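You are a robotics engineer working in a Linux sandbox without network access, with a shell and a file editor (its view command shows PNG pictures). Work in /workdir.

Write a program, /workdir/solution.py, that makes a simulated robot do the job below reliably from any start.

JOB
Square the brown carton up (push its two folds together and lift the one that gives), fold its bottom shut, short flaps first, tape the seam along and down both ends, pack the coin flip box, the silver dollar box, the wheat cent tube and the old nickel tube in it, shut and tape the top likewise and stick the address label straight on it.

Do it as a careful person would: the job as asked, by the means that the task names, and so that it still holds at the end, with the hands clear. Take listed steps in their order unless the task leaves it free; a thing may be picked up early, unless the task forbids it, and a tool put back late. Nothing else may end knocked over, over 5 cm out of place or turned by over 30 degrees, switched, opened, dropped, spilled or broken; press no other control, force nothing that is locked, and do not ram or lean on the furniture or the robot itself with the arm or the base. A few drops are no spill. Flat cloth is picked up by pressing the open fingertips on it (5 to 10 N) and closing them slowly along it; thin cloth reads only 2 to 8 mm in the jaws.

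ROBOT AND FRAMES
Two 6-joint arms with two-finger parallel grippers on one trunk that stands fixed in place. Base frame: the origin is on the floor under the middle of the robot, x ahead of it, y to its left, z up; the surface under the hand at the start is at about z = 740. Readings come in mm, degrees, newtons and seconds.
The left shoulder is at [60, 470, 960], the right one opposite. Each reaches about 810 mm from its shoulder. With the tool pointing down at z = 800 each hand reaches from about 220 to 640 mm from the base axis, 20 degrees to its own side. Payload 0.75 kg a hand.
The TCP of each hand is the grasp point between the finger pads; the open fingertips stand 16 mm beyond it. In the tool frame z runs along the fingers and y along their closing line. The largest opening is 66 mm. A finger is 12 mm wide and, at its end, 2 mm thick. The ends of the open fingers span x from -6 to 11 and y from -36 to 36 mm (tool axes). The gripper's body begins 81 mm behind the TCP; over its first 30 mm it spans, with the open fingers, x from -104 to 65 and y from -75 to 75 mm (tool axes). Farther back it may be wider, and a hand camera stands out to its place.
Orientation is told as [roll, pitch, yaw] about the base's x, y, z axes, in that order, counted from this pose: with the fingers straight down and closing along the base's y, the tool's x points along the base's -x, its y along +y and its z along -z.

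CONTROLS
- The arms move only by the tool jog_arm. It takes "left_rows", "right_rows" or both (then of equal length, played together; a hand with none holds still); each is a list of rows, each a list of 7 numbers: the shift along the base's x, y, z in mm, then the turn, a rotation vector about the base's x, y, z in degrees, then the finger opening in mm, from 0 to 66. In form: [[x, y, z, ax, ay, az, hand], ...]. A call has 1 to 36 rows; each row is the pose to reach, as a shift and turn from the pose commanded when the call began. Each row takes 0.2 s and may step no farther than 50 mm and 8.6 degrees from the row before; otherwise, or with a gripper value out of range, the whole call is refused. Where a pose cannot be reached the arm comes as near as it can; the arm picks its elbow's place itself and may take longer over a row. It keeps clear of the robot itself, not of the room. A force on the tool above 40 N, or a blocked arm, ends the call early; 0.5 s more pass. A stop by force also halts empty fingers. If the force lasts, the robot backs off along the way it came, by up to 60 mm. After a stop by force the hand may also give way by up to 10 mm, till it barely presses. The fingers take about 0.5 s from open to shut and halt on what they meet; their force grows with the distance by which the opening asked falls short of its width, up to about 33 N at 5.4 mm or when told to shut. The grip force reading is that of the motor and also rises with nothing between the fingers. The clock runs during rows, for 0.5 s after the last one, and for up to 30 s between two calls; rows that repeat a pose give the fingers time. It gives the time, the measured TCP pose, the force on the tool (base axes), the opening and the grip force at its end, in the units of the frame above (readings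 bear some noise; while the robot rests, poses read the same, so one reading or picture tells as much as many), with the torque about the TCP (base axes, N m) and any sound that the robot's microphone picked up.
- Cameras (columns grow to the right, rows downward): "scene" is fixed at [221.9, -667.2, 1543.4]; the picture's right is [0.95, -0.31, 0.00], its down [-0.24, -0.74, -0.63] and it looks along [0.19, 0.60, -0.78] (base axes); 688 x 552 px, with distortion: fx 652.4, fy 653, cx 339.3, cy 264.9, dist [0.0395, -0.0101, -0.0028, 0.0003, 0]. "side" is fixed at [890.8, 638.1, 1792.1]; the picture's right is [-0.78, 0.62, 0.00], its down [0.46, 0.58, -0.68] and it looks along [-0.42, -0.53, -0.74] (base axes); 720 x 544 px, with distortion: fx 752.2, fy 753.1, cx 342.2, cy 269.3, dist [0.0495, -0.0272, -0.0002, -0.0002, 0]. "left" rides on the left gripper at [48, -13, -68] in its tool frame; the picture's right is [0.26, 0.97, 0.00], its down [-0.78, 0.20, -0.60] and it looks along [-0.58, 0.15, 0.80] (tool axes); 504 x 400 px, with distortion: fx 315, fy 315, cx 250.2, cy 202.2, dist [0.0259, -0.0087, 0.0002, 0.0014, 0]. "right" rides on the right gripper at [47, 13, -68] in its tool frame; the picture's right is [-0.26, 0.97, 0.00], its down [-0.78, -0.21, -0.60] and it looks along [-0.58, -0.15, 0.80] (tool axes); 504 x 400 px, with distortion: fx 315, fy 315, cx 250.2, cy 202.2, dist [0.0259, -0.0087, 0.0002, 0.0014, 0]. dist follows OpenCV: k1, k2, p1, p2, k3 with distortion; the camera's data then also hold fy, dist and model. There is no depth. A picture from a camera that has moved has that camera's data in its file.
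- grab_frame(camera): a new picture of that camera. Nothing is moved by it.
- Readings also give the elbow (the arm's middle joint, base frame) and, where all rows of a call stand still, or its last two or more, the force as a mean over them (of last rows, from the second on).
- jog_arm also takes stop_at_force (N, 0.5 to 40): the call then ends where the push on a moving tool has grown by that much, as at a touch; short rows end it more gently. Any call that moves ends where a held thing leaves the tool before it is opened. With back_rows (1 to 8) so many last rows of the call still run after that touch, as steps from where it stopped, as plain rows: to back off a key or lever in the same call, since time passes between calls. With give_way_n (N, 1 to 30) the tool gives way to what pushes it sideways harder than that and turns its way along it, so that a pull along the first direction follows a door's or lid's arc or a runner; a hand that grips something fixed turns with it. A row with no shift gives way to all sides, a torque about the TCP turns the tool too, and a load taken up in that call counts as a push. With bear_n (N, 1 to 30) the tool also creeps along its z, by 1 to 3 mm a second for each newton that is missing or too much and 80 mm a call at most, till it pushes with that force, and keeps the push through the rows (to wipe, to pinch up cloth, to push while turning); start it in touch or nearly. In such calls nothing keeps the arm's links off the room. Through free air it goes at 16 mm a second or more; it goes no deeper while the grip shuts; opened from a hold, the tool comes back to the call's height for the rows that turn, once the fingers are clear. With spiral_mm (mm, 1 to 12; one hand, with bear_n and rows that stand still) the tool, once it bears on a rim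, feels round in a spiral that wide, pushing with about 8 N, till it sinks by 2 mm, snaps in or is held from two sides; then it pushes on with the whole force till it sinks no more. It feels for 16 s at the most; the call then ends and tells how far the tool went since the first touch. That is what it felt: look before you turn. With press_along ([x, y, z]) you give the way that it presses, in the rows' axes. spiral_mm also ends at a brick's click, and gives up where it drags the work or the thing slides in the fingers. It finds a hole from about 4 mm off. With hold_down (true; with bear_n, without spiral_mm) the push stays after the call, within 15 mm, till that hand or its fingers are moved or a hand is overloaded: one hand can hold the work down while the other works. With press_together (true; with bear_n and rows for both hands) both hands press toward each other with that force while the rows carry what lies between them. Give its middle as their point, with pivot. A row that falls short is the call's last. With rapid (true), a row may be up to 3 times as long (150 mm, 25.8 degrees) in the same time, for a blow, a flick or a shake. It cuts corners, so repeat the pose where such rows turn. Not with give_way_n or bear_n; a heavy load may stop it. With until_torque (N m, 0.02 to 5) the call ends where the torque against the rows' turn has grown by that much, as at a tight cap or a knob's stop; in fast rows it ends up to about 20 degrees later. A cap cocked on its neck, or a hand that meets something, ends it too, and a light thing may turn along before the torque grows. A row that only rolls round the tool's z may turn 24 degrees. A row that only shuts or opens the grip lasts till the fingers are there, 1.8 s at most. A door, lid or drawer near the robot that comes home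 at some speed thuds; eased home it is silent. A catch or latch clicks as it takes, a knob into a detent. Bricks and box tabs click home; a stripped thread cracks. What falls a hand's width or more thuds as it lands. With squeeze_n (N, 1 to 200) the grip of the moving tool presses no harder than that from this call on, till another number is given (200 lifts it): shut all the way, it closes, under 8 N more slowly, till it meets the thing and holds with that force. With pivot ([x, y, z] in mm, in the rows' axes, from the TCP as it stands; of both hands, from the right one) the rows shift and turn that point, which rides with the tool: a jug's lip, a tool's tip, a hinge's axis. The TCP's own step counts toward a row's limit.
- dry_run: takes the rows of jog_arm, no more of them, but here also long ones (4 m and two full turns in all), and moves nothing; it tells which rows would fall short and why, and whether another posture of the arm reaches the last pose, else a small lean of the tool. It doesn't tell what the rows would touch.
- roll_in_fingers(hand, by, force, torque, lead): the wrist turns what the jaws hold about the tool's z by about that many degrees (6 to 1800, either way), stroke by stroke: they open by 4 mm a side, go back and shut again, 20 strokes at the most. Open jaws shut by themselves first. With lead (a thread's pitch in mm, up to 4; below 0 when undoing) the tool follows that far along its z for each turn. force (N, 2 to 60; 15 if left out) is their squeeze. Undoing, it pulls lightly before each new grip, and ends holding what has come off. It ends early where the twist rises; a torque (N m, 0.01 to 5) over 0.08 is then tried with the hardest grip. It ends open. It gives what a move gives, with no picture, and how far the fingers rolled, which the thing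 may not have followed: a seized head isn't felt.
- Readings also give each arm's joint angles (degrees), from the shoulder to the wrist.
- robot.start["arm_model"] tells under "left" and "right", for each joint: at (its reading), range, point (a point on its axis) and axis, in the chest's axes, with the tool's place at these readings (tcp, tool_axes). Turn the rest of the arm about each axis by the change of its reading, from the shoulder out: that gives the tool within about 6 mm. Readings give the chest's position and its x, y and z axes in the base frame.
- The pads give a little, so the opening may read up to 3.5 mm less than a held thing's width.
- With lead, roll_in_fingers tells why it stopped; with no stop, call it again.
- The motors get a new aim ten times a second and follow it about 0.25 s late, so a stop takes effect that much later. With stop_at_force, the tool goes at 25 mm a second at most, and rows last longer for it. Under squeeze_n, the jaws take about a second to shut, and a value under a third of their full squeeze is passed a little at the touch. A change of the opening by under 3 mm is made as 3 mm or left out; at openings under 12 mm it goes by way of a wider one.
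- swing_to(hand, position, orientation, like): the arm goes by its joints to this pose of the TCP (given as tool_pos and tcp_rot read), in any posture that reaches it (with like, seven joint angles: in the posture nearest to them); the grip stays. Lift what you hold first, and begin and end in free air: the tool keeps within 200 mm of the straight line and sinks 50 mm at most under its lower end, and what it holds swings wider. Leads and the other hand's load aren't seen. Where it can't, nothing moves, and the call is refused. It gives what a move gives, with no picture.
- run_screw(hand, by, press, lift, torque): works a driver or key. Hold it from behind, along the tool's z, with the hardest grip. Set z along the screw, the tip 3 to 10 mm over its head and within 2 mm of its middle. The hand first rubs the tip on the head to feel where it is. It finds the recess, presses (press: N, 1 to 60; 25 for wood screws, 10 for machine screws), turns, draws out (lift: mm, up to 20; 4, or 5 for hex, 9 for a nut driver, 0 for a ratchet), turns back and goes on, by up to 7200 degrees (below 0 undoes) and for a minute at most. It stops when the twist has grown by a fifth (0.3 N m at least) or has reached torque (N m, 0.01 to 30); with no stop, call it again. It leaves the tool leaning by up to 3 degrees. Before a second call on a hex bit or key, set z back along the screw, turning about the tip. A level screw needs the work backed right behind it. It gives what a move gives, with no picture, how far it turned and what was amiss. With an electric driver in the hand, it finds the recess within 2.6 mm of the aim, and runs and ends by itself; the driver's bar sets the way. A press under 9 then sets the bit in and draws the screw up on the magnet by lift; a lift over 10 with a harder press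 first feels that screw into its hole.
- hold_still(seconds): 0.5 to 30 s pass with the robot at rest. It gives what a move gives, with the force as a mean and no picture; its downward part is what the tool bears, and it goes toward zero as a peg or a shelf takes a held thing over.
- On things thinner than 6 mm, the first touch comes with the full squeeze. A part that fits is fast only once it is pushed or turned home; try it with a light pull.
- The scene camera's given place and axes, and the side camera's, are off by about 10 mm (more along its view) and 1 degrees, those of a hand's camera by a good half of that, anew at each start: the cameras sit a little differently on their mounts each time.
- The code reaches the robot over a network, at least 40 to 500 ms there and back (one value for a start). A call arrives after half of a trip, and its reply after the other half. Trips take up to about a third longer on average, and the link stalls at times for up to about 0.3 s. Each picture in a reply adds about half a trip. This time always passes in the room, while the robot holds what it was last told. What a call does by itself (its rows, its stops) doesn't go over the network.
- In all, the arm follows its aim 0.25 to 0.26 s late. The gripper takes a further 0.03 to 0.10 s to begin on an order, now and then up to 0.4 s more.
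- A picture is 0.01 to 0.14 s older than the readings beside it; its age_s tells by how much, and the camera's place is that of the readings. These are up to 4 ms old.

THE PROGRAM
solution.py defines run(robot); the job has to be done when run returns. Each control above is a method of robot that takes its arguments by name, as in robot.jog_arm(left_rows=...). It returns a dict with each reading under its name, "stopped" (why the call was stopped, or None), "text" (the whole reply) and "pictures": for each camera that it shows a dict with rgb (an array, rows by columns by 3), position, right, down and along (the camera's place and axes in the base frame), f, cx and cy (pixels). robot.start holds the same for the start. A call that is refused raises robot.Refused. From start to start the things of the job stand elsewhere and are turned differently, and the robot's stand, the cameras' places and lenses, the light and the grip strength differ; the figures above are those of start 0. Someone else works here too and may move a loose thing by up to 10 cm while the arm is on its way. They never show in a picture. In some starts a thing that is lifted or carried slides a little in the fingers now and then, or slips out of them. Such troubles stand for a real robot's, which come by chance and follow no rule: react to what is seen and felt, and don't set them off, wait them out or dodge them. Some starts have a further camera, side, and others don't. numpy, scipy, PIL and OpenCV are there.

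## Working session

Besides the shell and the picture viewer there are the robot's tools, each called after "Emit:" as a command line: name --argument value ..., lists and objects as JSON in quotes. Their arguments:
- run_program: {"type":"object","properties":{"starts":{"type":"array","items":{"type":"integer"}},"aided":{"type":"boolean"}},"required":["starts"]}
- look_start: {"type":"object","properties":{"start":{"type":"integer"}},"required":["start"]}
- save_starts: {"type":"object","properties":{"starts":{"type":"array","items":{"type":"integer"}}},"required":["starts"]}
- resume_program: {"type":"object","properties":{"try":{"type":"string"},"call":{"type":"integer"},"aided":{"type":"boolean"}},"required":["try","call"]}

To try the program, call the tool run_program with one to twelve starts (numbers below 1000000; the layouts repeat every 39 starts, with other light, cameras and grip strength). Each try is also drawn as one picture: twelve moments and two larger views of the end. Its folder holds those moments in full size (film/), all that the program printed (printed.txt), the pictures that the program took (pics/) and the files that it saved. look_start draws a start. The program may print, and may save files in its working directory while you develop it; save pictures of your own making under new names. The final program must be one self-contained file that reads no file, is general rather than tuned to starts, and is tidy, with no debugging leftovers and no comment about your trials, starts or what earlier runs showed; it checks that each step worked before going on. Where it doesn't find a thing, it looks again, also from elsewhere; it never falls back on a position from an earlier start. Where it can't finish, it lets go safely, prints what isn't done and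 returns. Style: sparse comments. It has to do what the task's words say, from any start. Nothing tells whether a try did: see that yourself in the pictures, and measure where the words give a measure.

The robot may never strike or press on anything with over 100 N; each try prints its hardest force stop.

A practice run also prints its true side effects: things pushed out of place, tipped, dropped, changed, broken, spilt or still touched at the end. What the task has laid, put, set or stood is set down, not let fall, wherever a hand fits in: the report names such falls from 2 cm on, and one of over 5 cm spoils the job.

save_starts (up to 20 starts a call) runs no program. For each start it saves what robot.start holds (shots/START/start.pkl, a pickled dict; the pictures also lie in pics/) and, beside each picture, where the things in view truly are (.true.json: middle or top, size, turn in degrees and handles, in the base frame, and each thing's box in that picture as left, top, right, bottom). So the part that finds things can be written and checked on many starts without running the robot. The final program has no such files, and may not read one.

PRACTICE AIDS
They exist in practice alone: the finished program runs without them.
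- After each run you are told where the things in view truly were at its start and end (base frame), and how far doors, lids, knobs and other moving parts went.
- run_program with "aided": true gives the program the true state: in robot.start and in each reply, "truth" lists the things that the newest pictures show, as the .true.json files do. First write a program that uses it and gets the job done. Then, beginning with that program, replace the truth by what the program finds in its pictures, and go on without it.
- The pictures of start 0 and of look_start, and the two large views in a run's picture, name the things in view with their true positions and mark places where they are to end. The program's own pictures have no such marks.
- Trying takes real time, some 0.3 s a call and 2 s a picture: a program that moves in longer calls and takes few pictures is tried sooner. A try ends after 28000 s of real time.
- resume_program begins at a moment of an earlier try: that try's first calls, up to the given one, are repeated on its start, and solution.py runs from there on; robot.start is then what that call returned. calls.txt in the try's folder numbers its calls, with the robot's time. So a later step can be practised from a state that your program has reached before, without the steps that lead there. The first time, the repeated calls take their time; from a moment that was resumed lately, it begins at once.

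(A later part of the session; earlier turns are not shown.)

```bash
cd /workdir && ls src tools dev && wc -l src/*.py && cat src/e_plan.py
```

```text
dev:
__pycache__
bot.py
dev.py
fold.py
gun.py
kin.py
layouts.pkl
sol.py
st_a.pkl
st_b.pkl
st_c.pkl
st_d.pkl
st_d0.pkl
st_e.pkl
st_f.pkl
st_g.pkl
st_g1.pkl
st_h.pkl
st_i.pkl
st_j.pkl
st_k.pkl
st_k2.pkl
st_l.pkl
st_m.pkl
st_m2.pkl
st_n.pkl
st_o.pkl
st_p.pkl
st_q.pkl
st_r.pkl
st_r1.pkl
st_r2.pkl
st_r3.pkl
st_s.pkl
st_s1.pkl
st_s2.pkl
st_s3.pkl
st_s4.pkl
st_t.pkl
st_u.pkl
tapex.py
x1.py

src:
a_base.py
b_see.py
c_fit.py
d_ways.py
e_plan.py
f_job.py
g_job.py

tools:
ba.py
build.py
crop.py
design.py
dry.py
fake.py
fakeall.sh
fitarm.py
full.sh
gunview.py
hand.py
kp.py
lay.py
layouts.py
mont.py
mosaic.py
o.sh
o2.sh
ortho.py
pm.py
res.sh
rests.py
shots.py
show.py
sub.py
tfind.py
tplan.py
track.py
w.py
   453 src/a_base.py
   198 src/b_see.py
   261 src/c_fit.py
   286 src/d_ways.py
   215 src/e_plan.py
   297 src/f_job.py
   572 src/g_job.py
  2282 total
# ---------------------------------------------------------------- where to work

def strain(eases):
    """Cost of a choice, from how comfortable each of its parts is."""
    return sum((1 - ease) ** 2 + 3 * (ease < 0) for ease in eases)


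def cheapest(choices, parts, bias=lambda choice: 0):
    """The choice of least strain and bias, and the ease of its tightest part."""
    best, least, tightest = None, np.inf, -1
    for choice in sorted(choices, key=bias):
        cost, eases = bias(choice), []
        if cost >= least:
            break
        for ease in parts(choice):
            eases.append(min(ease, 1))
            cost += strain(eases[-1:])
            if cost >= least:
                break
        else:
            best, least, tightest = choice, cost, min(eases)
    return best, tightest


def upright_flaps(place, height):
    return Box(np.r_[place[:3], 90, 0, 0, 0, 0], height)


def shut(box):
    return Box(np.r_[box.pose[:4], 90, 90, 90, 90], box.height)


def sheet_outline(pose):
    return level(pose, TABLE + 4) + outline((-185, 185), (-123, 123), 0, 30)[:, 0] @ about(2, pose[2]).T


class Planner(Rig):
    """Knows where things are, and chooses where and how the arms can work among them."""

    def __init__(self, robot):
        super().__init__(robot)
        self.places = {}

    def put(self, name, pose):
        self.places[name] = pose
        foot, turn = level(pose, TABLE), about(2, pose[2])
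        if name == 'leaflet':
            axes = turn @ about(1, 30)
            self.things[name] = [Block(foot + axes @ vec(70, 0, 140), axes, vec(70, 212, 170))]
        elif name in GOODS:
            self.things[name] = [block(level(pose, pose[3]), pose[2], pose[4:])]
        elif name in FOOTPRINTS:
            self.things[name] = [block(foot + turn @ vec(x, y, 0), pose[2], size) for x, y, size in FOOTPRINTS[name]]

    def footing(self, points):
        """How far points lie behind the table's front edge."""
        edge = self.places['table edge']
        return (points - level(edge)) @ heading(edge[2])

    def closing_eases(self, box):
        left, right = self.arms
        around = box.at(0, 0, TABLE + 4 - box.height) + outline((-113, 113), (-78, 78), 0, 40)[:, 0] @ about(2, box.azimuth).T
        yield self.gaps(around, ('table', 'carton')).min() / 25
        yield min(self.footing(box.at(65, -75)) / 15, self.footing(box.at(110, -75)) / 50 + 1)
        pinch, bend, meet, _, press = near_flap_ways(box)
        yield self.ease(left, pinch + bend[-1:])
        pinch, bend = far_flap_ways(box)
        yield self.ease(left, pinch + bend[::5] + side_hold_ways(box, bend[-1], 70, 140)[::2])
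        yield self.ease(right, meet[::2] + press[-1:])
        for flap in (box.left, box.right):
            pinch, bend = short_fold_ways(box, flap)
            yield self.ease(right, pinch + bend[4::6] + crease_ways(box, flap)[0][::3])
        yield self.taping_ease(box, DIPPED, 0)

    def taping_ease(self, box, grip, lean):
        runs = tape_ways(box, grip, lean)
        return self.ease(self.right, runs[0] + runs[1][2::3] + runs[2][:6] + runs[4], ('carton', 'gun'), held=gun_balls(grip))

    def taping(self, box, grip):
        """Runs of the gun, which leans a little where the arm cannot hold it upright."""
        lean, ease = cheapest(range(-12, 13, 2), lambda c: [self.taping_ease(box, grip, c)], lambda c: abs(c) / 12)
        if ease < 0:
            raise Failed('the tape gun cannot be led along the seam')
        return tape_ways(box, grip, lean)

    def flipping_eases(self, box):
        yield self.gaps(np.array([box.at(end, -215, TABLE + 88 - box.height) for end in (-110, 110)]), ['carton']).min() / 20
        yield self.footing(box.at(30, -85)) / 15
        for arm, ways in zip(self.arms, flip_ways(box)):
            yield self.ease(arm, ways[::3])

    def side_hold(self, box, hold):
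        choice = cheapest(lattice((60, 72, 84), (140, 144, 148, 152)), lambda c: [self.ease(self.left, side_hold_ways(box, hold, *c))],
                          lambda c: c[0] / 200 + c[1] / 20)[0]
        return side_hold_ways(box, hold, *choice)

    def gun_ways(self, pose):
        """The grasp on the gun, twisted a little where the wrist cannot roll far enough, and the ways up from it."""
        def ways(twist, back):
            return gun_grasp(pose, twist), gun_lifting_ways(gun_grasp(pose, twist), back)

        def parts(choice):
            grasp, lifting = ways(*choice)
            yield self.ease(self.right, [grasp, lifting[1], lifting[-1]], ignore=['gun'])

        return ways(*cheapest(lattice(range(-12, 13, 2), (0, 30, 60, 90)), parts, lambda c: abs(c[0]) / 14 + c[1] / 200)[0])

    def peeling(self):
        """How the left hand is twisted for taking the label."""
        def parts(twist):
            yield self.ease(self.left, sum(peeling_ways(self.places['feeder'], twist), []), ignore=('feeder', 'carton'))

        return cheapest(range(-48, 49, 6), parts, lambda twist: abs(twist) / 50)[0]

    def labelling(self, box, twist):
        return cheapest((40, 35, 45, 30, 50), lambda dip: [self.ease(self.left, labelling_ways(box, dip, twist))],
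                        lambda dip: abs(dip - 40) / 200)

    def work_place(self):
        """Where the carton is to stand: x, y and the azimuth of its left end."""
        def parts(place):
            high, low = upright_flaps(place, UPSIDE_DOWN), upright_flaps(place, UPRIGHT)
            yield from self.closing_eases(high)
            yield from self.flipping_eases(high)
            yield from self.closing_eases(low)
            yield self.labelling(low, twist)[1]
            self.things['carton'] = [low.block]
            for name in GOODS:
                if norm(self.places[name][:2] - low.at(110)[:2]) < 200:
                    yield max(self.grasp(arm, name, self.places[name])[1] for arm in self.arms)

        kept, twist = self.things['carton'], self.peeling()
        best = cheapest(lattice(range(368, 490, 15), range(-231, -70, 15), range(112, 139, 5)), parts,
                        lambda place: norm((place - vec(428, -156, 122)) / vec(300, 300, 60)))
        self.things['carton'] = kept
        return best

    def squaring(self, pose):
        """How the left hand leans for squaring the flat carton where it lies, and the ease of that."""
        a = heading(pose[2])
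        fold = level(pose, TABLE + 3) - 193 * a

        def parts(lean):
            for arm, ways in zip(self.arms, opening_ways(fold, fold + 228 * a, pose[2], lean)):
                ways = [shifted(ways[0], (6 - 8 * arm.side) * a)] + ways[3:14:3] + ways[-3:]
                yield self.ease(arm, ways)
                yield self.ease(arm, ways, ignore=('carton', 'table'), fingers=True) + 0.25

        # Leaning further, the fingers have to be edgewise, or they would meet the fold too high.
        tilts = [(18, 0)] + [(tilt, spin) for tilt in (24, 30, 36) for spin in (-90, 90)]
        return cheapest([(pose[2] + turn, *tilt) for turn in (0, 15, 30, 45) for tilt in tilts], parts,
                        lambda lean: abs(lean[0] - pose[2] - 12) / 100 + abs(lean[1] - 24) / 100)

    def standing_up(self, pose, place):
        """How the right hand is turned for standing the carton up, and the ease of that."""
        def parts(twist):
            reach, carry = standing_ways(pose, upright_flaps(place, UPSIDE_DOWN), twist)
            yield self.ease(self.right, reach + carry)

        return cheapest(range(-30, 46, 15), parts, lambda twist: abs(twist) / 150)

    def squaring_place(self, pose, place):
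        """Where to slide the flat carton so that both hands can square it and the right one can stand it up."""
        def parts(to):
            on_the_way = np.array([sheet_outline(pose + k * (to - pose)) for k in (0.25, 0.5, 0.75, 1)])
            free = self.gaps(on_the_way, ('table', 'carton')).min(1)
            yield min(free[-1] / 20, (free.min() - min(0, self.gaps(sheet_outline(pose), ('table', 'carton')).min()) + 3) / 10)
            a, t = heading(to[2]), heading(to[2] + 90)
            yield min(self.footing(level(to) + end * a - 25 * t) for end in (-195, 195)) / 25
            yield self.squaring(to)[1]
            yield self.standing_up(np.r_[(level(to) - 75 * a)[:2], to[2], 88], place)[1]

        shifts = lattice(range(-165, 61, 15), range(-150, 181, 15), [0])
        return cheapest(pose + shifts, parts, lambda to: norm(to - pose) / 600 + 0.25 * (norm(to - pose) > 0))

    def grasp(self, arm, name, pose, tilts=None):
        """Azimuth and tilt for a grasp on a good, and its ease; the right hand leans as it must in the carton."""
        size, ignore = pose[4:], (name, 'table', 'board')
        tilts = tilts or ((0, 12, 24, 36) if arm is self.left else (25,))

        def parts(choice):
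            way = good_grasp(pose, *choice)
            yield self.ease(arm, [way, shifted(way, 100 * Z)], ignore=[name])
            fingers = way.p + lattice([-4, 6], vec(-1, 1) * (way.width / 2 + 3), [14, -10]) @ way.R.T
            yield self.gaps(fingers, ignore).min() / 6

        turns = range(0, 360, 90 if abs(size[0] - size[1]) < 3 else 180)
        return cheapest([(pose[2] + turn, tilt) for turn in turns for tilt in tilts], parts,
                        lambda choice: choice[1] / 150)

    def handover_place(self, name, tilt):
        """Where the left hand can set a good down for the right one."""
        board, size = self.places['board'], self.places[name][4:]

        def pose_at(spot):
            inside = (abs((level(spot) - level(board)) @ about(2, board[2]))[:2] < (110, 85)).all()
            return np.r_[spot, TABLE + 8 * inside, size]

        def parts(spot):
            pose = pose_at(spot)
            rim = level(pose, pose[3] + 5) + outline(size[0] * vec(-.5, .5), size[1] * vec(-.5, .5), 0, 20)[:, 0] @ about(2, pose[2]).T
            yield min(self.footing(rim).min() / 15, self.gaps(rim, ('table', 'board', name)).min() / 18)
            beyond = (abs((rim - level(board)) @ about(2, board[2]))[:, :2] - (110, 85)).max(1)
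            yield 1 - beyond.max() / 10 if pose[3] > TABLE else beyond.min() / 12
            yield self.grasp(self.right, name, pose)[1]
            yield self.grasp(self.left, name, pose, [tilt])[1]

        spot, ease = cheapest(lattice(range(240, 520, 20), range(-80, 200, 20), range(20, 121, 20)), parts,
                              lambda spot: norm((spot - vec(320, 50, 66)) / vec(900, 900, 300)))
        return pose_at(spot), ease


FOOTPRINTS = {'gun': ((9, 0, (128, 24, 45)), (128, 24, (110, 110, 58)), (210, -15, (74, 62, 56))),
              'feeder': ((14, 0, (142, 120, 76)),), 'board': ((0, 0, (220, 170, 8)),),
              'carton': ((0, 0, (370, 246, 14)),)}
```

```bash
cd /workdir && cat src/a_base.py
```

```text
"""Makes up the carton, packs it, tapes it shut and labels it. Units: mm, degrees, newtons."""
from collections import namedtuple
from contextlib import suppress

import cv2
import numpy as np
from scipy.spatial.transform import Rotation

TABLE = 740.0
DEG = np.pi / 180
X, Y, Z = np.eye(3)
NONE = np.zeros(3)


class Failed(Exception):
    """A step did not come off."""


class Slipped(Failed):
    """What a hand held has left it."""


# ---------------------------------------------------------------- geometry

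def vec(*values):
    return np.array(values, float)


def norm(v):
    return np.linalg.norm(v, axis=-1)


def unit(v):
    return v / norm(v)[..., None]


def sin(a):
    return np.sin(a * DEG)


def cos(a):
    return np.cos(a * DEG)


def wrap(a, period=360):
    return (a + period / 2) % period - period / 2


def heading(azimuth):
    return vec(cos(azimuth), sin(azimuth), 0)


def azimuth_of(v):
    return np.arctan2(v[1], v[0]) / DEG


def level(p, z=0.0):
    return vec(p[0], p[1], z)


def about(axis, angle):
    """Rotation about the x (0), y (1) or z (2) axis; the angle may be an array."""
    i, j = (axis + 1) % 3, (axis + 2) % 3
    R = np.zeros(np.shape(angle) + (3, 3))
    R[..., axis, axis] = 1
    R[..., i, i] = R[..., j, j] = cos(angle)
    R[..., j, i] = sin(angle)
    R[..., i, j] = -sin(angle)
    return R


def turned(v):
    return Rotation.from_rotvec(v, degrees=True).as_matrix()


def turn_of(R):
    return Rotation.from_matrix(R).as_rotvec(degrees=True)


def pointing(z, y):
    """Tool axes with the fingers along z, closing along y."""
    z = unit(z)
    y = unit(y - z * (z @ y))
    return np.stack([np.cross(y, z), y, z], 1)


def leaning(azimuth, tilt, spin=0):
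    """Tool axes with the fingers tilted from straight down toward an azimuth."""
    return about(2, azimuth) @ about(1, 180 - tilt) @ about(2, spin)


Block = namedtuple('Block', 'centre axes half')


def block(foot, azimuth, size):
    """An upright cuboid, given by the middle of its underside."""
    return Block(foot + size[2] / 2 * Z, about(2, azimuth), vec(*size) / 2)


# ---------------------------------------------------------------- arms

DOWN = leaning(0, 0)
OPEN = 66.0
TIP = vec(-5, 0, 16)
RANGES = np.array([(-175, 175), (-104, 70), (20, 178), (-175, 175), (6, 126), (-175, 175)], float)
UPPER_ARM, FOREARM, HAND = vec(60, 0, 300), 300.0, 200.0
SAG = vec(.13, .13, .1, .65, .42, 1.8)  # degrees for each N m of the arm's own weight
GIVE = vec(.76, .21, .21, .9, .43, 2)  # degrees for each N m that the tool is to exert
STICTION = vec(.07, .14, .1, .12, .14, .18)
PARKED = {'left': vec(-8, -9, 89, -3, 85, 70), 'right': vec(-17, -27, 116, 13, 70, -110)}
FINGER_BALLS = 10
NOTHING = np.zeros((0, 4))

# A pose of the tool with its opening and the force (or force and torque) that it is to exert.
Way = namedtuple('Way', 'p R width push', defaults=(None, NONE))


def touch(point, R, width=0, push=NONE, tip=TIP):
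    return Way(point - R @ tip, R, width, push)


def shifted(way, by, **changes):
    return way._replace(p=way.p + by, **changes)


def wrench(push):
    return np.r_[push, np.zeros(6 - len(push))]


def slack(q):
    """Degrees left to the nearest joint limit or singular posture."""
    if q is None:
        return -99.0
    return min((q - RANGES[:, 0]).min(), (RANGES[:, 1] - q).min())


class Arm:
    def __init__(self, name, side, reply):
        self.name, self.side = name, side
        self.shoulder = vec(60, 470 * side, 960)
        self.mirror = vec(-side, 1, 1, -side, 1, -side)
        self.offset = np.zeros(6)  # true less read joint angles
        self.held, self.grasped = NOTHING, 0  # balls round what is carried, in tool axes, and its width
        self.width = OPEN
        self.idle = True  # free to make room for the other arm
        self.take(reply)
        self.rest_here()

    def take(self, reply):
        self.opening = reply[self.name + '_width']
        self.read_pose = (vec(*reply[self.name + '_tool_pos']),
                          Rotation.from_euler('xyz', reply[self.name + '_tcp_rot'], degrees=True).as_matrix() @ DOWN)
        q = np.delete(reply[self.name + '_joint angles'], 2) * self.mirror
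        finer = self.solve(*self.read_pose)
        self.read = finer if finer is not None and abs(finer - q).max() < 0.4 else q

    def rest_here(self):
        self.sense, self.trim, self.push = np.zeros((3, 6))
        self.goal, self.sent = self.q, self.aim(self.q, self.sense, self.push)
        self.in_step = False  # whether the commanded pose is known exactly

    @property
    def q(self):
        return self.read + self.offset

    @property
    def pose(self):
        return self.links(self.q)[:2]

    @property
    def way(self):
        return Way(*self.links(self.goal)[:2], self.width, self.push)

    @property
    def tip(self):
        p, R = self.pose
        return p + R @ TIP

    def links(self, q):
        """Tool point, tool axes, elbow, wrist and joint axes for one or many postures."""
        R, axes = np.eye(3), []
        for joint, axis in enumerate((2, 1, 1, 2, 1, 2)):
            R = R @ about(axis, q[..., joint])
            axes.append(R[..., axis])
            if joint == 1:
                elbow = self.shoulder + R @ UPPER_ARM
        wrist = elbow + FOREARM * axes[3]
        return wrist + HAND * axes[5], R, elbow, wrist, np.array(axes)

    def solve(self, p, R):
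        w = p - HAND * R[:, 2] - self.shoulder
        upper, crank = norm(UPPER_ARM), np.arctan2(UPPER_ARM[0], UPPER_ARM[2]) / DEG
        c = (w @ w - upper ** 2 - FOREARM ** 2) / (2 * upper * FOREARM)
        if abs(c) > 1:
            return None
        elbow = np.arccos(c) / DEG
        rise = (np.arctan2(norm(w[:2]), w[2]) - np.arctan2(FOREARM * sin(elbow), upper + FOREARM * c)) / DEG
        M = (about(2, azimuth_of(w)) @ about(1, rise + elbow)).T @ R
        return vec(azimuth_of(w), rise - crank, elbow + crank, azimuth_of(M[:, 2]),
                   np.arccos(np.clip(M[2, 2], -1, 1)) / DEG, azimuth_of(vec(-M[2, 0], M[2, 1])))

    def weight(self, q):
        """Torques of the arm's own weight on its joints."""
        _, R, elbow, wrist, axes = self.links(q)
        pivots = np.array([self.shoulder] * 2 + [elbow] + [wrist] * 3)
        masses = ((1, .8, self.shoulder + .68 * (elbow - self.shoulder)), (2, .8, elbow + .35 * (wrist - elbow)),
                  (3, .12, elbow + .85 * (wrist - elbow)), (4, .3, wrist + 40 * R[:, 2]),
                  (5, .75, wrist + R @ vec(-12, 0, 100)))
        return sum((np.arange(6) <= joint) * (np.cross(at - pivots, -9.81e-3 * kg * Z) * axes).sum(1)
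                   for joint, kg, at in masses)

    def aim(self, q, sense, push):
        """What to command so that the soft, sticky joints come to q while the tool exerts a push."""
        p, _, elbow, wrist, axes = self.links(q)
        exerted = (np.cross(axes, p - np.array([self.shoulder] * 2 + [elbow] + [wrist] * 3)) @ push[:3]
                   + axes @ push[3:]) / 1000
        weight = self.weight(q)
        friction = STICTION + .07 * abs(weight) * vec(0, 1, 1, 0, 0, 0)
        return q + self.trim - self.offset - SAG * weight + GIVE * exerted + sense * friction

    def balls(self, q, width, loaded=True):
        """Centres and radii of balls that cover the fingers, the hand, its load and the arm."""
        fingers = [(x, s * (width / 2 + y), z, r) for s in (-1, 1) for x, y, z, r in
                   ((1, 1, 10, 7), (2, 3, -5, 11), (1, 6, -25, 18), (-14, 10, -52, 18), (16, 10, -52, 18))]
        body = [(0, s * (width / 2 + 14), -74, 22) for s in (-1, 1)]
        body += [(x, y, -97, 21) for x in (-10, 10) for y in (-60, -30, 0, 30, 60)]
        body += [(-13, 0, -125, 32), (-86, -6, -125, 30), (-86, 6, -125, 30), (-55, 0, -132, 22),
                 (53, -13 * self.side, -92, 16), (0, 0, -160, 36), (0, 0, -200, 38)]
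        local = np.vstack([fingers, body, self.held[:None if loaded else 0]])
        p, R, elbow, wrist, _ = self.links(q)
        along = vec(0, .2, .4, .6, .8)[:, None]
        centres = [p[..., None, :] + local[:, :3] @ np.swapaxes(R, -1, -2),
                   elbow[..., None, :] + along * (wrist - elbow)[..., None, :],
                   self.shoulder + (along + .1) * (elbow - self.shoulder)[..., None, :]]
        return np.concatenate(centres, -2), np.r_[local[:, 3], 52, 46, 40, 36, 38, [44] * 5]


class Rig:
    """Both arms, and the blocks that they have to keep clear of."""

    def __init__(self, robot):
        self.robot = robot
        self.left, self.right = Arm('left', 1, robot.start), Arm('right', -1, robot.start)
        self.arms = (self.left, self.right)
        self.heard = ''
        self.chance = np.random.default_rng(0)
        self.things = {'table': [block(vec(600, 0, TABLE - 200), 0, (1200, 2400, 200))],
                       'room': [block(vec(-50, 0, 635), 0, (450, 1300, 200)),
                                block(vec(400, -1000, 600), 0, (1600, 360, 1200))]}

    def call(self, control, **arguments):
        try:
            reply = getattr(self.robot, control)(**arguments)
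        except self.robot.Refused as refusal:
            raise Failed(f'{control} was refused: {refusal}')
        if 'left_tool_pos' in reply:
            for arm in self.arms:
                arm.take(reply)
        self.heard += reply.get('heard') or ''
        return reply

    def other(self, arm):
        return self.right if arm is self.left else self.left

    def gaps(self, points, ignore=()):
        """Signed distance from each point to the nearest thing."""
        centre, axes, half = map(np.array, zip(*[b for name, blocks in self.things.items() if name not in ignore
                                                 for b in blocks]))
        local = (points @ np.hstack(axes)).reshape(points.shape[:-1] + (-1, 3)) - (centre[:, None] @ axes)[:, 0]
        d = abs(local) - half
        return (norm(np.maximum(d, 0)) + np.minimum(d.max(-1), 0)).min(-1)

    def room(self, arm, postures, width, ignore=(), fingers=True, alone=False):
        """Least distance from the arm to anything else, for each posture."""
        centres, radii = arm.balls(postures, width)
        free = (self.gaps(centres, ignore) - radii)[:, 0 if fingers else FINGER_BALLS:-5].min(1)
        return free if alone else np.minimum(free, self.apart(arm, postures) - 20)

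    def apart(self, arm, postures):
        """Least distance to the other arm, for each posture."""
        other = self.other(arm)
        (centres, radii), (theirs, sizes) = arm.balls(postures, arm.width), other.balls(other.goal, other.width)
        return (norm(centres[..., None, :] - theirs) - sizes - radii[:, None]).min((1, 2))

    def ease(self, arm, ways, ignore=('carton',), fingers=False, held=NOTHING):
        """How comfortably a run of poses can be taken: 1 with room to spare, under 0 not at all."""
        postures = [arm.solve(w.p, w.R) for w in ways]
        least = min(slack(q) for q in postures)
        if least < 0:
            return max(least / 20, -1)
        postures = np.array(postures)
        if any(abs(a - b).max() > 100 + norm(turn_of(v.R @ w.R.T)) for a, b, v, w in zip(postures, postures[1:], ways, ways[1:])):
            return -1.0
        kept, arm.held = arm.held, held
        room = self.room(arm, postures, max(w.width or 0 for w in ways), ignore, fingers, alone=True).min()
        arm.held = kept
        return min(1, least / 10, (postures[:, 2].min() - 22) / 25, room / 20)

    def route(self, arm, target):
        """Postures to pass through on a free way to the target."""
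        ends = np.array([arm.goal, target])
        at_ends = self.room(arm, ends, arm.width) - 2

        def spare(stops):
            legs = zip([arm.goal] + stops, stops + [target])
            q = np.vstack([np.linspace(a, b, int(abs(a - b)[:3].max() / 2 + abs(a - b)[3:].max() / 6) + 2)
                           for a, b in legs])
            gone = np.r_[0, np.cumsum(norm(np.diff(arm.links(q)[0], axis=0)))]
            wanted = np.minimum(25, np.minimum(at_ends[0] + gone / 4, at_ends[1] + (gone[-1] - gone) / 4))
            return (self.room(arm, q, arm.width) - wanted).min()

        def raised(q, by):
            p, R = arm.links(q)[:2]
            return arm.solve(p + by * Z, R)

        tries = [[]] + [[raised(ends.mean(0), by)] for by in (60, 130)]
        tries += [[raised(arm.goal, a), raised(target, b)] for a in (50, 120) for b in (50, 120)]
        best, most = [], -np.inf
        for n in range(700):
            if n < len(tries):
                stops = tries[n]
            else:
                base = best if len(best) == 2 and n % 2 else np.linspace(*ends, 4)[1:3] - vec(0, 20, 0, 0, 0, 0)
                spread = vec(12, 12, 15, 30, 20, 40) * self.chance.uniform(0.2, 1.3)
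                stops = [q + spread * self.chance.normal(size=6) for q in base]
            if all(slack(q) > 0 for q in stops):
                margin = spare(stops)
                if margin > most:
                    best, most = stops, margin
                if margin >= 0:
                    break
        if most < -15:
            raise Failed(f'no free way for the {arm.name} arm')
        return best + [target]

    def travel(self, arm, way, rest=0):
        """Goes to a pose through free air."""
        target = way if isinstance(way, np.ndarray) else arm.solve(way.p, way.R)
        if slack(target) < 0:
            raise Failed(f'the {arm.name} arm cannot reach that far')
        if self.other(arm).idle and self.apart(arm, target[None]) < 100:
            self.park(self.other(arm))
        arm.trim = np.zeros(6)
        self.play({arm: self.joint_steps(arm, self.route(arm, target))}, rest)
        if not arm.in_step or norm(arm.pose[0] - arm.way.p) > 9 or abs(arm.q - arm.goal).max() > 20:
            self.swing(arm, arm.goal)

    def park(self, *arms):
        for arm in arms or self.arms:
            if abs(arm.goal - PARKED[arm.name]).max() > 1:
                self.travel(arm, PARKED[arm.name], rest=2)
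            arm.idle = True

    def joint_steps(self, arm, stops):
        steps = []
        for a, b in zip([arm.goal] + stops, stops):
            p, R = arm.links(np.linspace(a, b, 21))[:2]
            turn = norm(turn_of(R[1:] @ np.swapaxes(R[:-1], 1, 2))).max()
            n = int(max(abs(a - b).max() / 8, 20 * turn / 7, 20 * norm(np.diff(p, axis=0)).max() / 35)) + 1
            steps += [(q, arm.width, np.zeros(6)) for q in np.linspace(a, b, n + 1)[1:]]
        return steps

    def move(self, arm, *ways, **options):
        self.move_both({arm: ways}, **options)

    def move_both(self, runs, step=25, turn=6, rest=1, **options):
        """Goes in straight lines from pose to pose, the arms in step with each other."""
        steps = {arm: [] for arm in runs}
        at = {arm: arm.way for arm in runs}
        for ways in zip(*runs.values()):
            to = {arm: Way(w.p, w.R, at[arm].width if w.width is None else w.width, wrench(w.push))
                  for arm, w in zip(runs, ways)}
            n = int(max(max(norm(b.p - a.p) / step, norm(turn_of(b.R @ a.R.T)) / turn, norm((b.push - a.push)[:3]) / 3)
                        for a, b in zip(at.values(), to.values())) + 0.999) or 1
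            for arm in runs:
                a, b = at[arm], to[arm]
                for k in np.arange(1, n + 1) / n:
                    q = arm.solve(a.p + k * (b.p - a.p), turned(k * turn_of(b.R @ a.R.T)) @ a.R)
                    if slack(q) < -3 or abs(q - (steps[arm][-1][0] if steps[arm] else arm.goal)).max() > 90:
                        raise Failed(f'the {arm.name} arm cannot follow that line')
                    steps[arm].append((q, b.width, a.push + k * (b.push - a.push)))
            at = to
        self.play(steps, rest, **options)

    def grip(self, arm, width, **options):
        self.move(arm, arm.way._replace(width=width), rest=2, **options)
        return arm.opening

    def play(self, steps, rest=0, **options):
        """Sends rows of (posture, opening, push), split so that none is too long."""
        count = max(map(len, steps.values())) + rest
        last = {arm: (arm.goal, arm.sense, arm.sent) for arm in steps}
        rows = []
        for i in range(count):
            row, parts = {}, 1
            for arm, run in steps.items():
                q, width, push = run[min(i, len(run) - 1)]
                sense = np.clip(last[arm][1] + (q - last[arm][0]) / 0.15, -1, 1)
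                row[arm] = (q, sense, arm.aim(q, sense, push), width, push)
                p, R = arm.links(np.array([last[arm][2], row[arm][2]]))[:2]
                parts = max(parts, int(max(norm(p[1] - p[0]) / 45, norm(turn_of(R[1] @ R[0].T)) / 8)) + 1)
            for k in np.arange(1, parts + 1) / parts:
                rows.append({arm: (*r[:2], last[arm][2] + k * (r[2] - last[arm][2]), *r[3:]) for arm, r in row.items()})
            last = row
        for first in range(0, len(rows), 36):
            batch = rows[first:first + 36]
            arguments = {}
            for arm in steps:
                p, R = arm.links(np.array([arm.sent] + [row[arm][2] for row in batch]))[:2]
                widths = [row[arm][3] for row in batch]
                arguments[arm.name + '_rows'] = np.c_[p[1:] - p[0], turn_of(R[1:] @ R[0].T), widths].tolist()
            reply = self.call('jog_arm', **arguments, **options)
            for arm in steps:
                arm.goal, arm.sense, arm.sent, arm.width, arm.push = batch[-1][arm]
                arm.idle = False
            self.check(reply, list(steps))

    def check(self, reply, arms):
        """Raises if a move was stopped or fell short, or if a hand has lost its load."""
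        stopped = reply['stopped'] or ''
        short = 'out of reach' in reply['text'] and any(norm(arm.pose[0] - arm.way.p) > 15 for arm in arms)
        emptied = [arm for arm in arms if len(arm.held) and (arm.opening < arm.grasped / 2 - 2
                                                              or 'left the tool' in stopped and arm.name in stopped)]
        for arm in arms if stopped or short else ():
            arm.rest_here()
            if arm.opening > arm.width + 5 and not len(arm.held):
                arm.width = arm.opening
        for arm in emptied:
            arm.held = NOTHING
        if emptied:
            raise Slipped('the load has slipped out of the fingers')
        if stopped or short:
            raise Failed(stopped or 'the arm fell short of its way')

    def swing(self, arm, q):
        """A short move by the joints, after which the commanded pose is known exactly."""
        sense, push = np.sign(q - arm.goal), np.zeros(6)
        sent = arm.aim(q, sense, push)
        p, R = arm.links(sent)[:2]
        self.call('swing_to', hand=arm.name, position=p.tolist(), like=np.insert(sent * arm.mirror, 2, 0).tolist(),
                  orientation=Rotation.from_matrix(R @ DOWN).as_euler('xyz', degrees=True).tolist())
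        arm.goal, arm.sense, arm.sent, arm.push, arm.in_step = q, sense, sent, push, True

    def settle(self, arm):
        """Takes out what is left between the wanted and the measured pose."""
        for _ in range(3):
            p, R = arm.pose
            if norm(p - arm.way.p) < 2.5 and norm(turn_of(R @ arm.way.R.T)) < 1.5:
                return
            short = arm.goal - arm.q
            arm.trim = np.clip(arm.trim + 0.7 * short, -2, 2)
            arm.sense = np.clip(arm.sense + short / 0.3, -1, 1)
            self.play({arm: [(arm.goal, arm.width, arm.push)]}, rest=1)
```

```bash
cd /workdir && cat src/d_ways.py
```

```text
# ---------------------------------------------------------------- the hands' ways

class Flap:
    """A flap of the standing carton; its angle is 0 when it stands up and 90 when it is shut."""

    def __init__(self, hinge, inward, angle):
        self.hinge, self.inward, self.angle = hinge, inward, angle

    def out(self, angle):
        return Z * cos(angle) + self.inward * sin(angle)

    def back(self, angle, radius):
        return self.hinge + radius * self.out(angle) - 1.75 * self.out(angle + 90)


class Box:
    """The standing carton: x, y, azimuth of its left end, shear, and the left, right, near and far flap's angles."""

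    def __init__(self, pose, height):
        self.pose, self.height = np.array(pose, float), height
        x, y, self.azimuth, self.shear = pose[:4]
        self.rim = vec(x, y, height)
        self.along, self.across = heading(self.azimuth), heading(self.azimuth - 90)
        end, side = heading(self.azimuth + 90 - self.shear), 75 * heading(self.azimuth - self.shear)
        self.left = Flap(self.rim + 110 * self.along - 4 * Z, -end, pose[4])
        self.right = Flap(self.rim - 110 * self.along - 4 * Z, end, pose[5])
        self.near = Flap(self.rim - side, self.across, pose[6])
        self.far = Flap(self.rim + side, -self.across, pose[7])

    def at(self, along, across=0, up=0):
        return self.rim + along * self.along + across * self.across + up * Z

    def sheared(self, shear):
        """The carton with another shear and its near wall where it is."""
        return Box(np.r_[(self.near.hinge + 75 * heading(self.azimuth - shear))[:2], self.azimuth, shear, self.pose[4:]], self.height)

    @property
    def block(self):
        top = self.height + 3 + 75 * max(0, cos(self.pose[4:]).max())
        return block(level(self.rim, TABLE), self.azimuth, (226, 156, top - TABLE))


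def looking(arm, target, distance, azimuth, dip):
    """Where the hand's camera sees a point beyond its fingertips."""
    R = leaning(azimuth, 68 - dip)
    return Way(target - R @ (distance * vec(-.38, .1 * arm.side, .92) + vec(47.5, -13 * arm.side, -68)), R)


def dragging_ways(point, shift, facing, force):
    return [touch(point + by, leaning(facing, 10), OPEN, push) for by, push in (
        (90 * Z, NONE), (8 * Z, NONE), (NONE, -force * Z), (shift + 4 * unit(shift), force * (0.4 * unit(shift) - Z)),
        (shift, NONE), (shift + 90 * Z, NONE))]


def opening_ways(left_fold, crease, azimuth, lean):
    """Left and right ways that raise the right fold about the crease under it, and bend the carton past square."""
    a = heading(azimuth)

    def ray(angle):
        return a * cos(angle) + Z * sin(angle)

    def right(angle, push):
        return touch(crease + 150 * ray(angle), leaning(azimuth + 180, 20 - angle / 3.5), 0, push)

    def left(point, tilt, push):
        return touch(point, leaning(lean[0], max(tilt, lean[1]), lean[2]), 0, push)

    ways = [(left(left_fold, 0, 0.75 * force * a - 8 * Z), right(angle, -force * a))
            for angle, force in ((2, 10), (10, 22), (18, 22), (30, 12), (45, 4), (55, 3))]
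    for lift, angle, tilt in ((0, 55, 18), (6, 58, 22), (13, 62, 27), (18, 72, 35), (20, 80, 42), (20, 88, 48),
                              (35, 88, 51), (54, 88, 53), (35, 88, 50), (20, 86, 48), (10, 82, 42), (2, 78, 38)):
        fold = left_fold + 220 * (a - ray(-lift))
        together = 2.5 * unit(crease + 150 * ray(angle) - fold)
        ways.append((left(fold, tilt, together + 0.4 * Z), right(angle, -together)))
    for by_left, by_right in ((3 * Z - 15 * a, 15 * Z + 10 * a), (90 * Z - 40 * a, 50 * Z + 30 * a)):
        ways.append((shifted(ways[17][0], by_left, push=NONE), shifted(ways[17][1], by_right, push=NONE)))
    return [list(run) for run in zip(*ways)]


def standing_ways(pose, box, twist):
    """Ways to pinch the lying carton by its uppermost bottom flap, and to stand it on its top flaps at a place."""
    x, y, azimuth, shear = pose
    t = heading(azimuth + 90)
    R = pointing(heading(azimuth + 90 + twist), -Z)
    p = vec(x, y, TABLE + 2) + 150 * (heading(azimuth) * cos(shear) + Z * sin(shear)) - 100 * t
    before = Way(p - 25 * R[:, 2] - 22 * t + 7 * Z, turned(-25 * heading(azimuth + twist)) @ R, 44)
    reach = [shifted(before, 70 * Z), before, Way(p, R, 44)]
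    end = box.near.hinge + 52 * Z
    spin = (box.azimuth - azimuth) % 360 - 360
    middle = end + 30 * t + 85 * Z

    def carried(point, pitch, turn):
        return Way(point, about(2, turn) @ turned(-pitch * heading(azimuth)) @ R, 0, 0.9 * Z)

    carry = [carried(p + 55 * Z + k * (middle - p - 55 * Z) + 48 * sin(180 * k) * Z, 90 * k, 0) for k in np.linspace(0, 1, 7)]
    carry += [carried(0.5 * (middle + end) + 42 * Z, 90, spin / 2), carried(end + 75 * Z, 90, spin)]
    return reach, carry + [carried(end + 25 * Z, 90, spin), carried(end, 90, spin)._replace(push=NONE)]


def short_fold_ways(box, flap):
    """Ways to pinch a short flap, and to bend it in, first pinched and then under one fingertip.

    The pushes point down, so that the light carton is pressed on the table and not shoved along it."""
    side, aside = np.sign(flap.inward @ box.along), 15 * box.across

    def axes(angle):
        return pointing(-flap.out(angle), side * flap.out(angle + 90))

    def push(angle):
        return 9.5 * (0.15 * cos(angle) * flap.inward - Z) / (sin(angle) + 0.15 * cos(angle) ** 2)

    def pinched(angle, radius, width, force=NONE):
        return Way(flap.hinge + aside + radius * flap.out(angle), axes(angle), width, force)

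    def pressed(angle, tilt, width, lean=0):
        R = turned(-lean * box.along) @ axes(tilt)
        return touch(flap.back(angle, 44) + aside, R, width, push(angle), tip=vec(0, -side * width / 2, 16))

    start = min(flap.angle, 41)
    bend = [pinched(a, 60, 0, -3 * Z + (push(45) + 3 * Z) * np.clip((a - 25) / 20, 0, 1))
            for a in np.linspace(start, 45, int((45 - start) / 4) + 2)[1:]]
    bend += [pressed(*row) for row in ((47, 43, 13), (49, 41, 16), (51, 39, 20), (54, 34, 25), (57, 29, 30),
                                       (60, 24, 35), (63, 19, 40), (68, 15, 44), (73, 11, 44, 2), (78, 7, 44, 4),
                                       (83, 3, 44, 6), (88, 0, 44, 8))]
    bend += [pressed(a, 0, 44, 10) for a in (93, 99, 104, 110, 115, 115)]
    away = pressed(90, 0, 44, 10)._replace(push=NONE)
    return [pinched(start, 110, 36), pinched(start, 60, 36)], bend + [away, shifted(away, 85 * Z)]


def crease_ways(box, flap):
    """Ways to straddle a short wall, to squeeze its flap against it so that the crease sets, and to let go."""
    R = turned(-10 * box.along) @ pointing(-Z, flap.inward * np.sign(flap.inward @ box.along))

    def at(inward, up, width, force=0):
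        return Way(flap.hinge + 15 * box.across + inward * flap.inward + up * Z - 16 * R[:, 2], R, width, -force * Z)

    return ([at(10, 100, 60), at(10, 25, 60), at(10, -5, 60, 3), at(10, -28, 60, 6)],
            [at(8, -28, width, 6) for width in (50, 40, 32, 26, 20)], [at(8, -28, 50, 4), at(8, 0, 50), at(8, 94, 50)])


def corner(box, flap, angle, width=0, push=NONE, back=0):
    """The left hand at the left corner of a long flap."""
    tilt = 50 if box.height > UPRIGHT else 40
    z = -box.along * sin(tilt) - flap.out(angle) * cos(tilt)
    return Way(flap.hinge + 77 * box.along + 61 * flap.out(angle) - back * z,
               pointing(z, np.cross(box.along, flap.out(angle))), width, push)


def near_flap_ways(box):
    """The left hand bends the near flap half way, and the right one takes over and presses it shut."""
    flap, R = box.near, leaning(box.azimuth - 90, 20)

    def pressed(angle, share=1):
        return touch(flap.back(angle, 50) - 45 * box.along, R, 0, -share * 8 / sin(angle) * Z)

    start = min(flap.angle, 45)
    return ([corner(box, flap, start, 36, back=back) for back in (80, 0)],
            [corner(box, flap, a, 0, -5 * Z) for a in np.linspace(start, 50, int((50 - start) / 5) + 2)[1:]],
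            [shifted(pressed(50, 0), 90 * Z), pressed(40, 0), pressed(50, 0.5), pressed(52)],
            [corner(box, flap, 50, 25, back=back) for back in (0, 0, 0, 70)], [pressed(a) for a in range(55, 91, 5)])


def far_flap_ways(box):
    """The left hand bends the far flap shut and ends with a fingertip on each side of the seam."""
    flap = box.far

    def pressed(angle, tilt, width):
        level_hand = corner(box, flap, 0)
        tip = level_hand.p + level_hand.R @ vec(7, 0, 16) - flap.hinge
        R = corner(box, flap, tilt).R
        side = np.sign(R[:, 1] @ flap.out(tilt + 90))
        return touch(flap.back(angle, tip[2]) + (tip @ box.along) * box.along, R, width,
                     -400 / tip[2] / sin(angle) * Z, tip=vec(7, -side * width / 2, 16))

    start = min(flap.angle, 50)
    bend = [corner(box, flap, a, 0, -3 * Z + (pressed(55, 55, 0).push + 3 * Z) * np.clip((a - 35) / 20, 0, 1))
            for a in np.linspace(start, 55, int((55 - start) / 5) + 2)[1:]]
    bend += [pressed(55 + i, 55 - 5 * i, max(13, 6 + 6 * i)) for i in range(1, 8)]
    bend += [pressed(65 + 5 * i, max(0, 15 - 4 * i), 50) for i in range(6)]
    return [corner(box, flap, start, 36, back=back) for back in (80, 0)], bend + [bend[-1]._replace(push=-18 * Z)]


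def side_hold_ways(box, hold, along, turn):
    """The left hand goes from the seam to the far flap, out of the roller's way."""
    R = leaning(box.azimuth + turn, 55 if box.height > UPRIGHT else 42)
    on = touch(box.at(along, 60, 2), R, 13, tip=vec(7, 0, 16))
    return [hold._replace(push=NONE), Way(hold.p + 25 * Z + 15 * box.along, R=hold.R, width=30),
            shifted(on, 35 * Z + 20 * box.along), shifted(on, 10 * Z), on._replace(push=-18 * Z)]


GUN_WEIGHT = 3.8 * Z
GUN_DIP = 46  # held level, the gun would sag by an amount that depends on the grip
DIPPED = gun_grip(vec(0, GUN_DIP))
GUN_READY = vec(-15, -4, 105, 0, 79, 0)


def gun_grasp(pose, twist):
    return Way(level(pose, 769) + about(2, pose[2]) @ GUN_GRIP.p, about(2, pose[2] + twist) @ GUN_GRIP.R, 50)


def gun_lifting_ways(grasp, back):
    """Ways on which the gun is drawn back and then, with its nose on the table, swivels in the rising fingers."""
    nose = vec(192, 0, -27)
    arc = nose - about(1, np.linspace(0, GUN_DIP - 3, 5)) @ nose - back * X
    return [shifted(grasp, x * grasp.R[:, 0] + z * Z, width=0, push=0.7 * GUN_WEIGHT)
            for x, _, z in [NONE, *arc, arc[-1] + 60 * Z]]


def gun_balls(grip):
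    points = np.vstack([circle(vec(128, 24, 0), 28, 6)[:, 0], [(185, 0, 0), (222, -22, 0), (-35, 0, 0)]])
    return np.c_[(points - grip.p) @ grip.R, [32] * 6 + [28, 28, 20]]


def tape_ways(box, grip, lean=0):
    """Runs of the gun: to the right end, up it and along the seam, on and down the left end, the cut, away."""
    def roller(along, up, angle, ahead=0, below=0):
        u = box.along * cos(angle) + Z * sin(angle)
        G = np.stack([u, np.cross(u, box.across), -box.across], 1) @ about(1, lean)
        lever, force = G @ (ROLLER - grip.p), ahead * box.along - below * Z
        torque = np.cross(lever, force) + np.cross(G @ (vec(100, 18, 0) - grip.p), GUN_WEIGHT)
        return Way(box.at(along, 0, up + 2) - lever, G @ grip.R, 0, np.r_[force + GUN_WEIGHT, torque])

    return [[roller(*row) for row in run] for run in (
        ((-170, 55, -55), (-155, -39, -55)),
        ((-128, -39, -55), (-128, -39, -55, 6), (-128, -39, -55, 6), (-128, -15, -55, 6), (-128, 0, -55, 4, -2),
         (-128, 12, -55, 2, -2), (-124, 24, -58), (-108, 24, -65), (-108, 14, -65), (-108, 14, -65, 0, 6),
         (-60, 14, -68, 1, 6), (20, 14, -70, 1, 6)),
        ((60, 14, -85, 1, 6), (100, 14, -105, 1, 6), (108, 14, -110, 1, 5), (118, 16, -115, 0, 2), (132, 12, -128),
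         (132, -5, -146), (122, -8, -146), (115, -8, -146, -4.5), (115, -8, -146, -4.5), (115, -42, -146, -4.5)),
        ((117, -42, -127, -4.5), (140, -40, -125)),
        ((170, -38, -130), (190, 10, -120), (160, 90, -100), (-60, 90, -70)))]


def flip_ways(box, quarters=0):
    """Left and right ways: gripped off its middle by both end walls, the carton swings over as it is lifted."""
    _, x, z = about(0, -90 * quarters) @ vec(0, -35, 9) + (86, 76)[quarters % 2] * Z
    path = [(x, 220, 0, 40), (x, z, 0, 30), (x, z, 0, 0), (x, z), (x, z), (x / 2 - 52, 135), (-90, 160), (-95, 170)]
    path += [(137 * sin(a) - 85, 137 * cos(a) - 3, min(13, 17 - a / 7)) for a in range(-5, 56, 5)]
    path += [(34, 74, 8), (34, 74, 0, 0), (34, 74, 0, 30), (34, 200, 0, 50)]

    def tip(end, R, across, up, force=13, gap=0):
        return touch(box.at(end * (112 + gap), across, TABLE + up - box.height), R, 0,
                     -end * force * box.along + 0.45 * Z * (force > 0))

    return [[tip(end, leaning(box.azimuth + turn, 60), *row) for row in path] for end, turn in ((1, 150), (-1, -35))]


def good_grasp(pose, azimuth, tilt):
    """A grasp on a good (x, y, azimuth, height, size), the fingers leaning along it with their tips past its middle."""
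    R, size = leaning(azimuth, tilt), pose[4:]
    tips = vec(pose[0], pose[1], pose[3] + max(size[2] - 22 + tilt / 4, 7)) + size[0] * tilt / 160 * heading(azimuth)
    return touch(tips, R, min(OPEN, size[1] + 18), tip=vec(0, 0, 16))


def packing_way(box, size, along, base):
    """The right hand with a good at its place in the carton, leaning so that it fits between the flaps."""
    R = turned(along / 4 * box.across) @ leaning(box.azimuth - 90, 25)
    tips = box.at(along, 40, TABLE + 6 + base + max(size[2] - 16, 7) + abs(along) / 7 - box.height)
    return touch(tips, R, 0, Z, tip=vec(0, 0, 16))


LABEL_ACROSS = -24


def label_way(point, azimuth, dip, twist, width):
    """The left hand with its jaws above and below the edge of the label, twisted about their closing line."""
    R = pointing(heading(azimuth) * cos(dip) - Z * sin(dip), Z) @ about(1, twist)
    return touch(point, R, width, tip=vec(1, 0, 0))


def peeling_ways(feeder, twist):
    """Runs of the left hand: to the feeder, round the label's free end, shut on it, and up with it."""
    return [[label_way(level(feeder, TABLE + 75 + up) + (inward - 57) * heading(feeder[2]), feeder[2], 30, twist, width)
             for inward, up, width in run] for run in (((-55, 70, 36),), ((-44, 8, 36), (3, 6, 36)), ((3, 10, 20), (3, 14, 0)),
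                                                       ((3, 33, 0), (3, 78, 0), (-34, 138, 0)))]


def labelling_ways(box, dip, twist):
    """The label hangs from the left hand, meets the carton with its free end, and is laid down from there."""
    return [label_way(box.at(along - 57, LABEL_ACROSS, up + 2), box.azimuth + 180, dip, twist, width) for along, up, width in (
        (75, 125, 0), (75, 86, 0), (90, 66, 0), (100, 45, 0), (105, 25, 0), (105, 25, 14), (130, 30, 14), (170, 80, 14))]


def dab_ways(box, along, across, force=8):
    on = touch(box.at(along, across, 2), leaning(box.azimuth - 90, 20), 0)
    return [shifted(on, 15 * Z), on, on._replace(push=-force * Z)]
```

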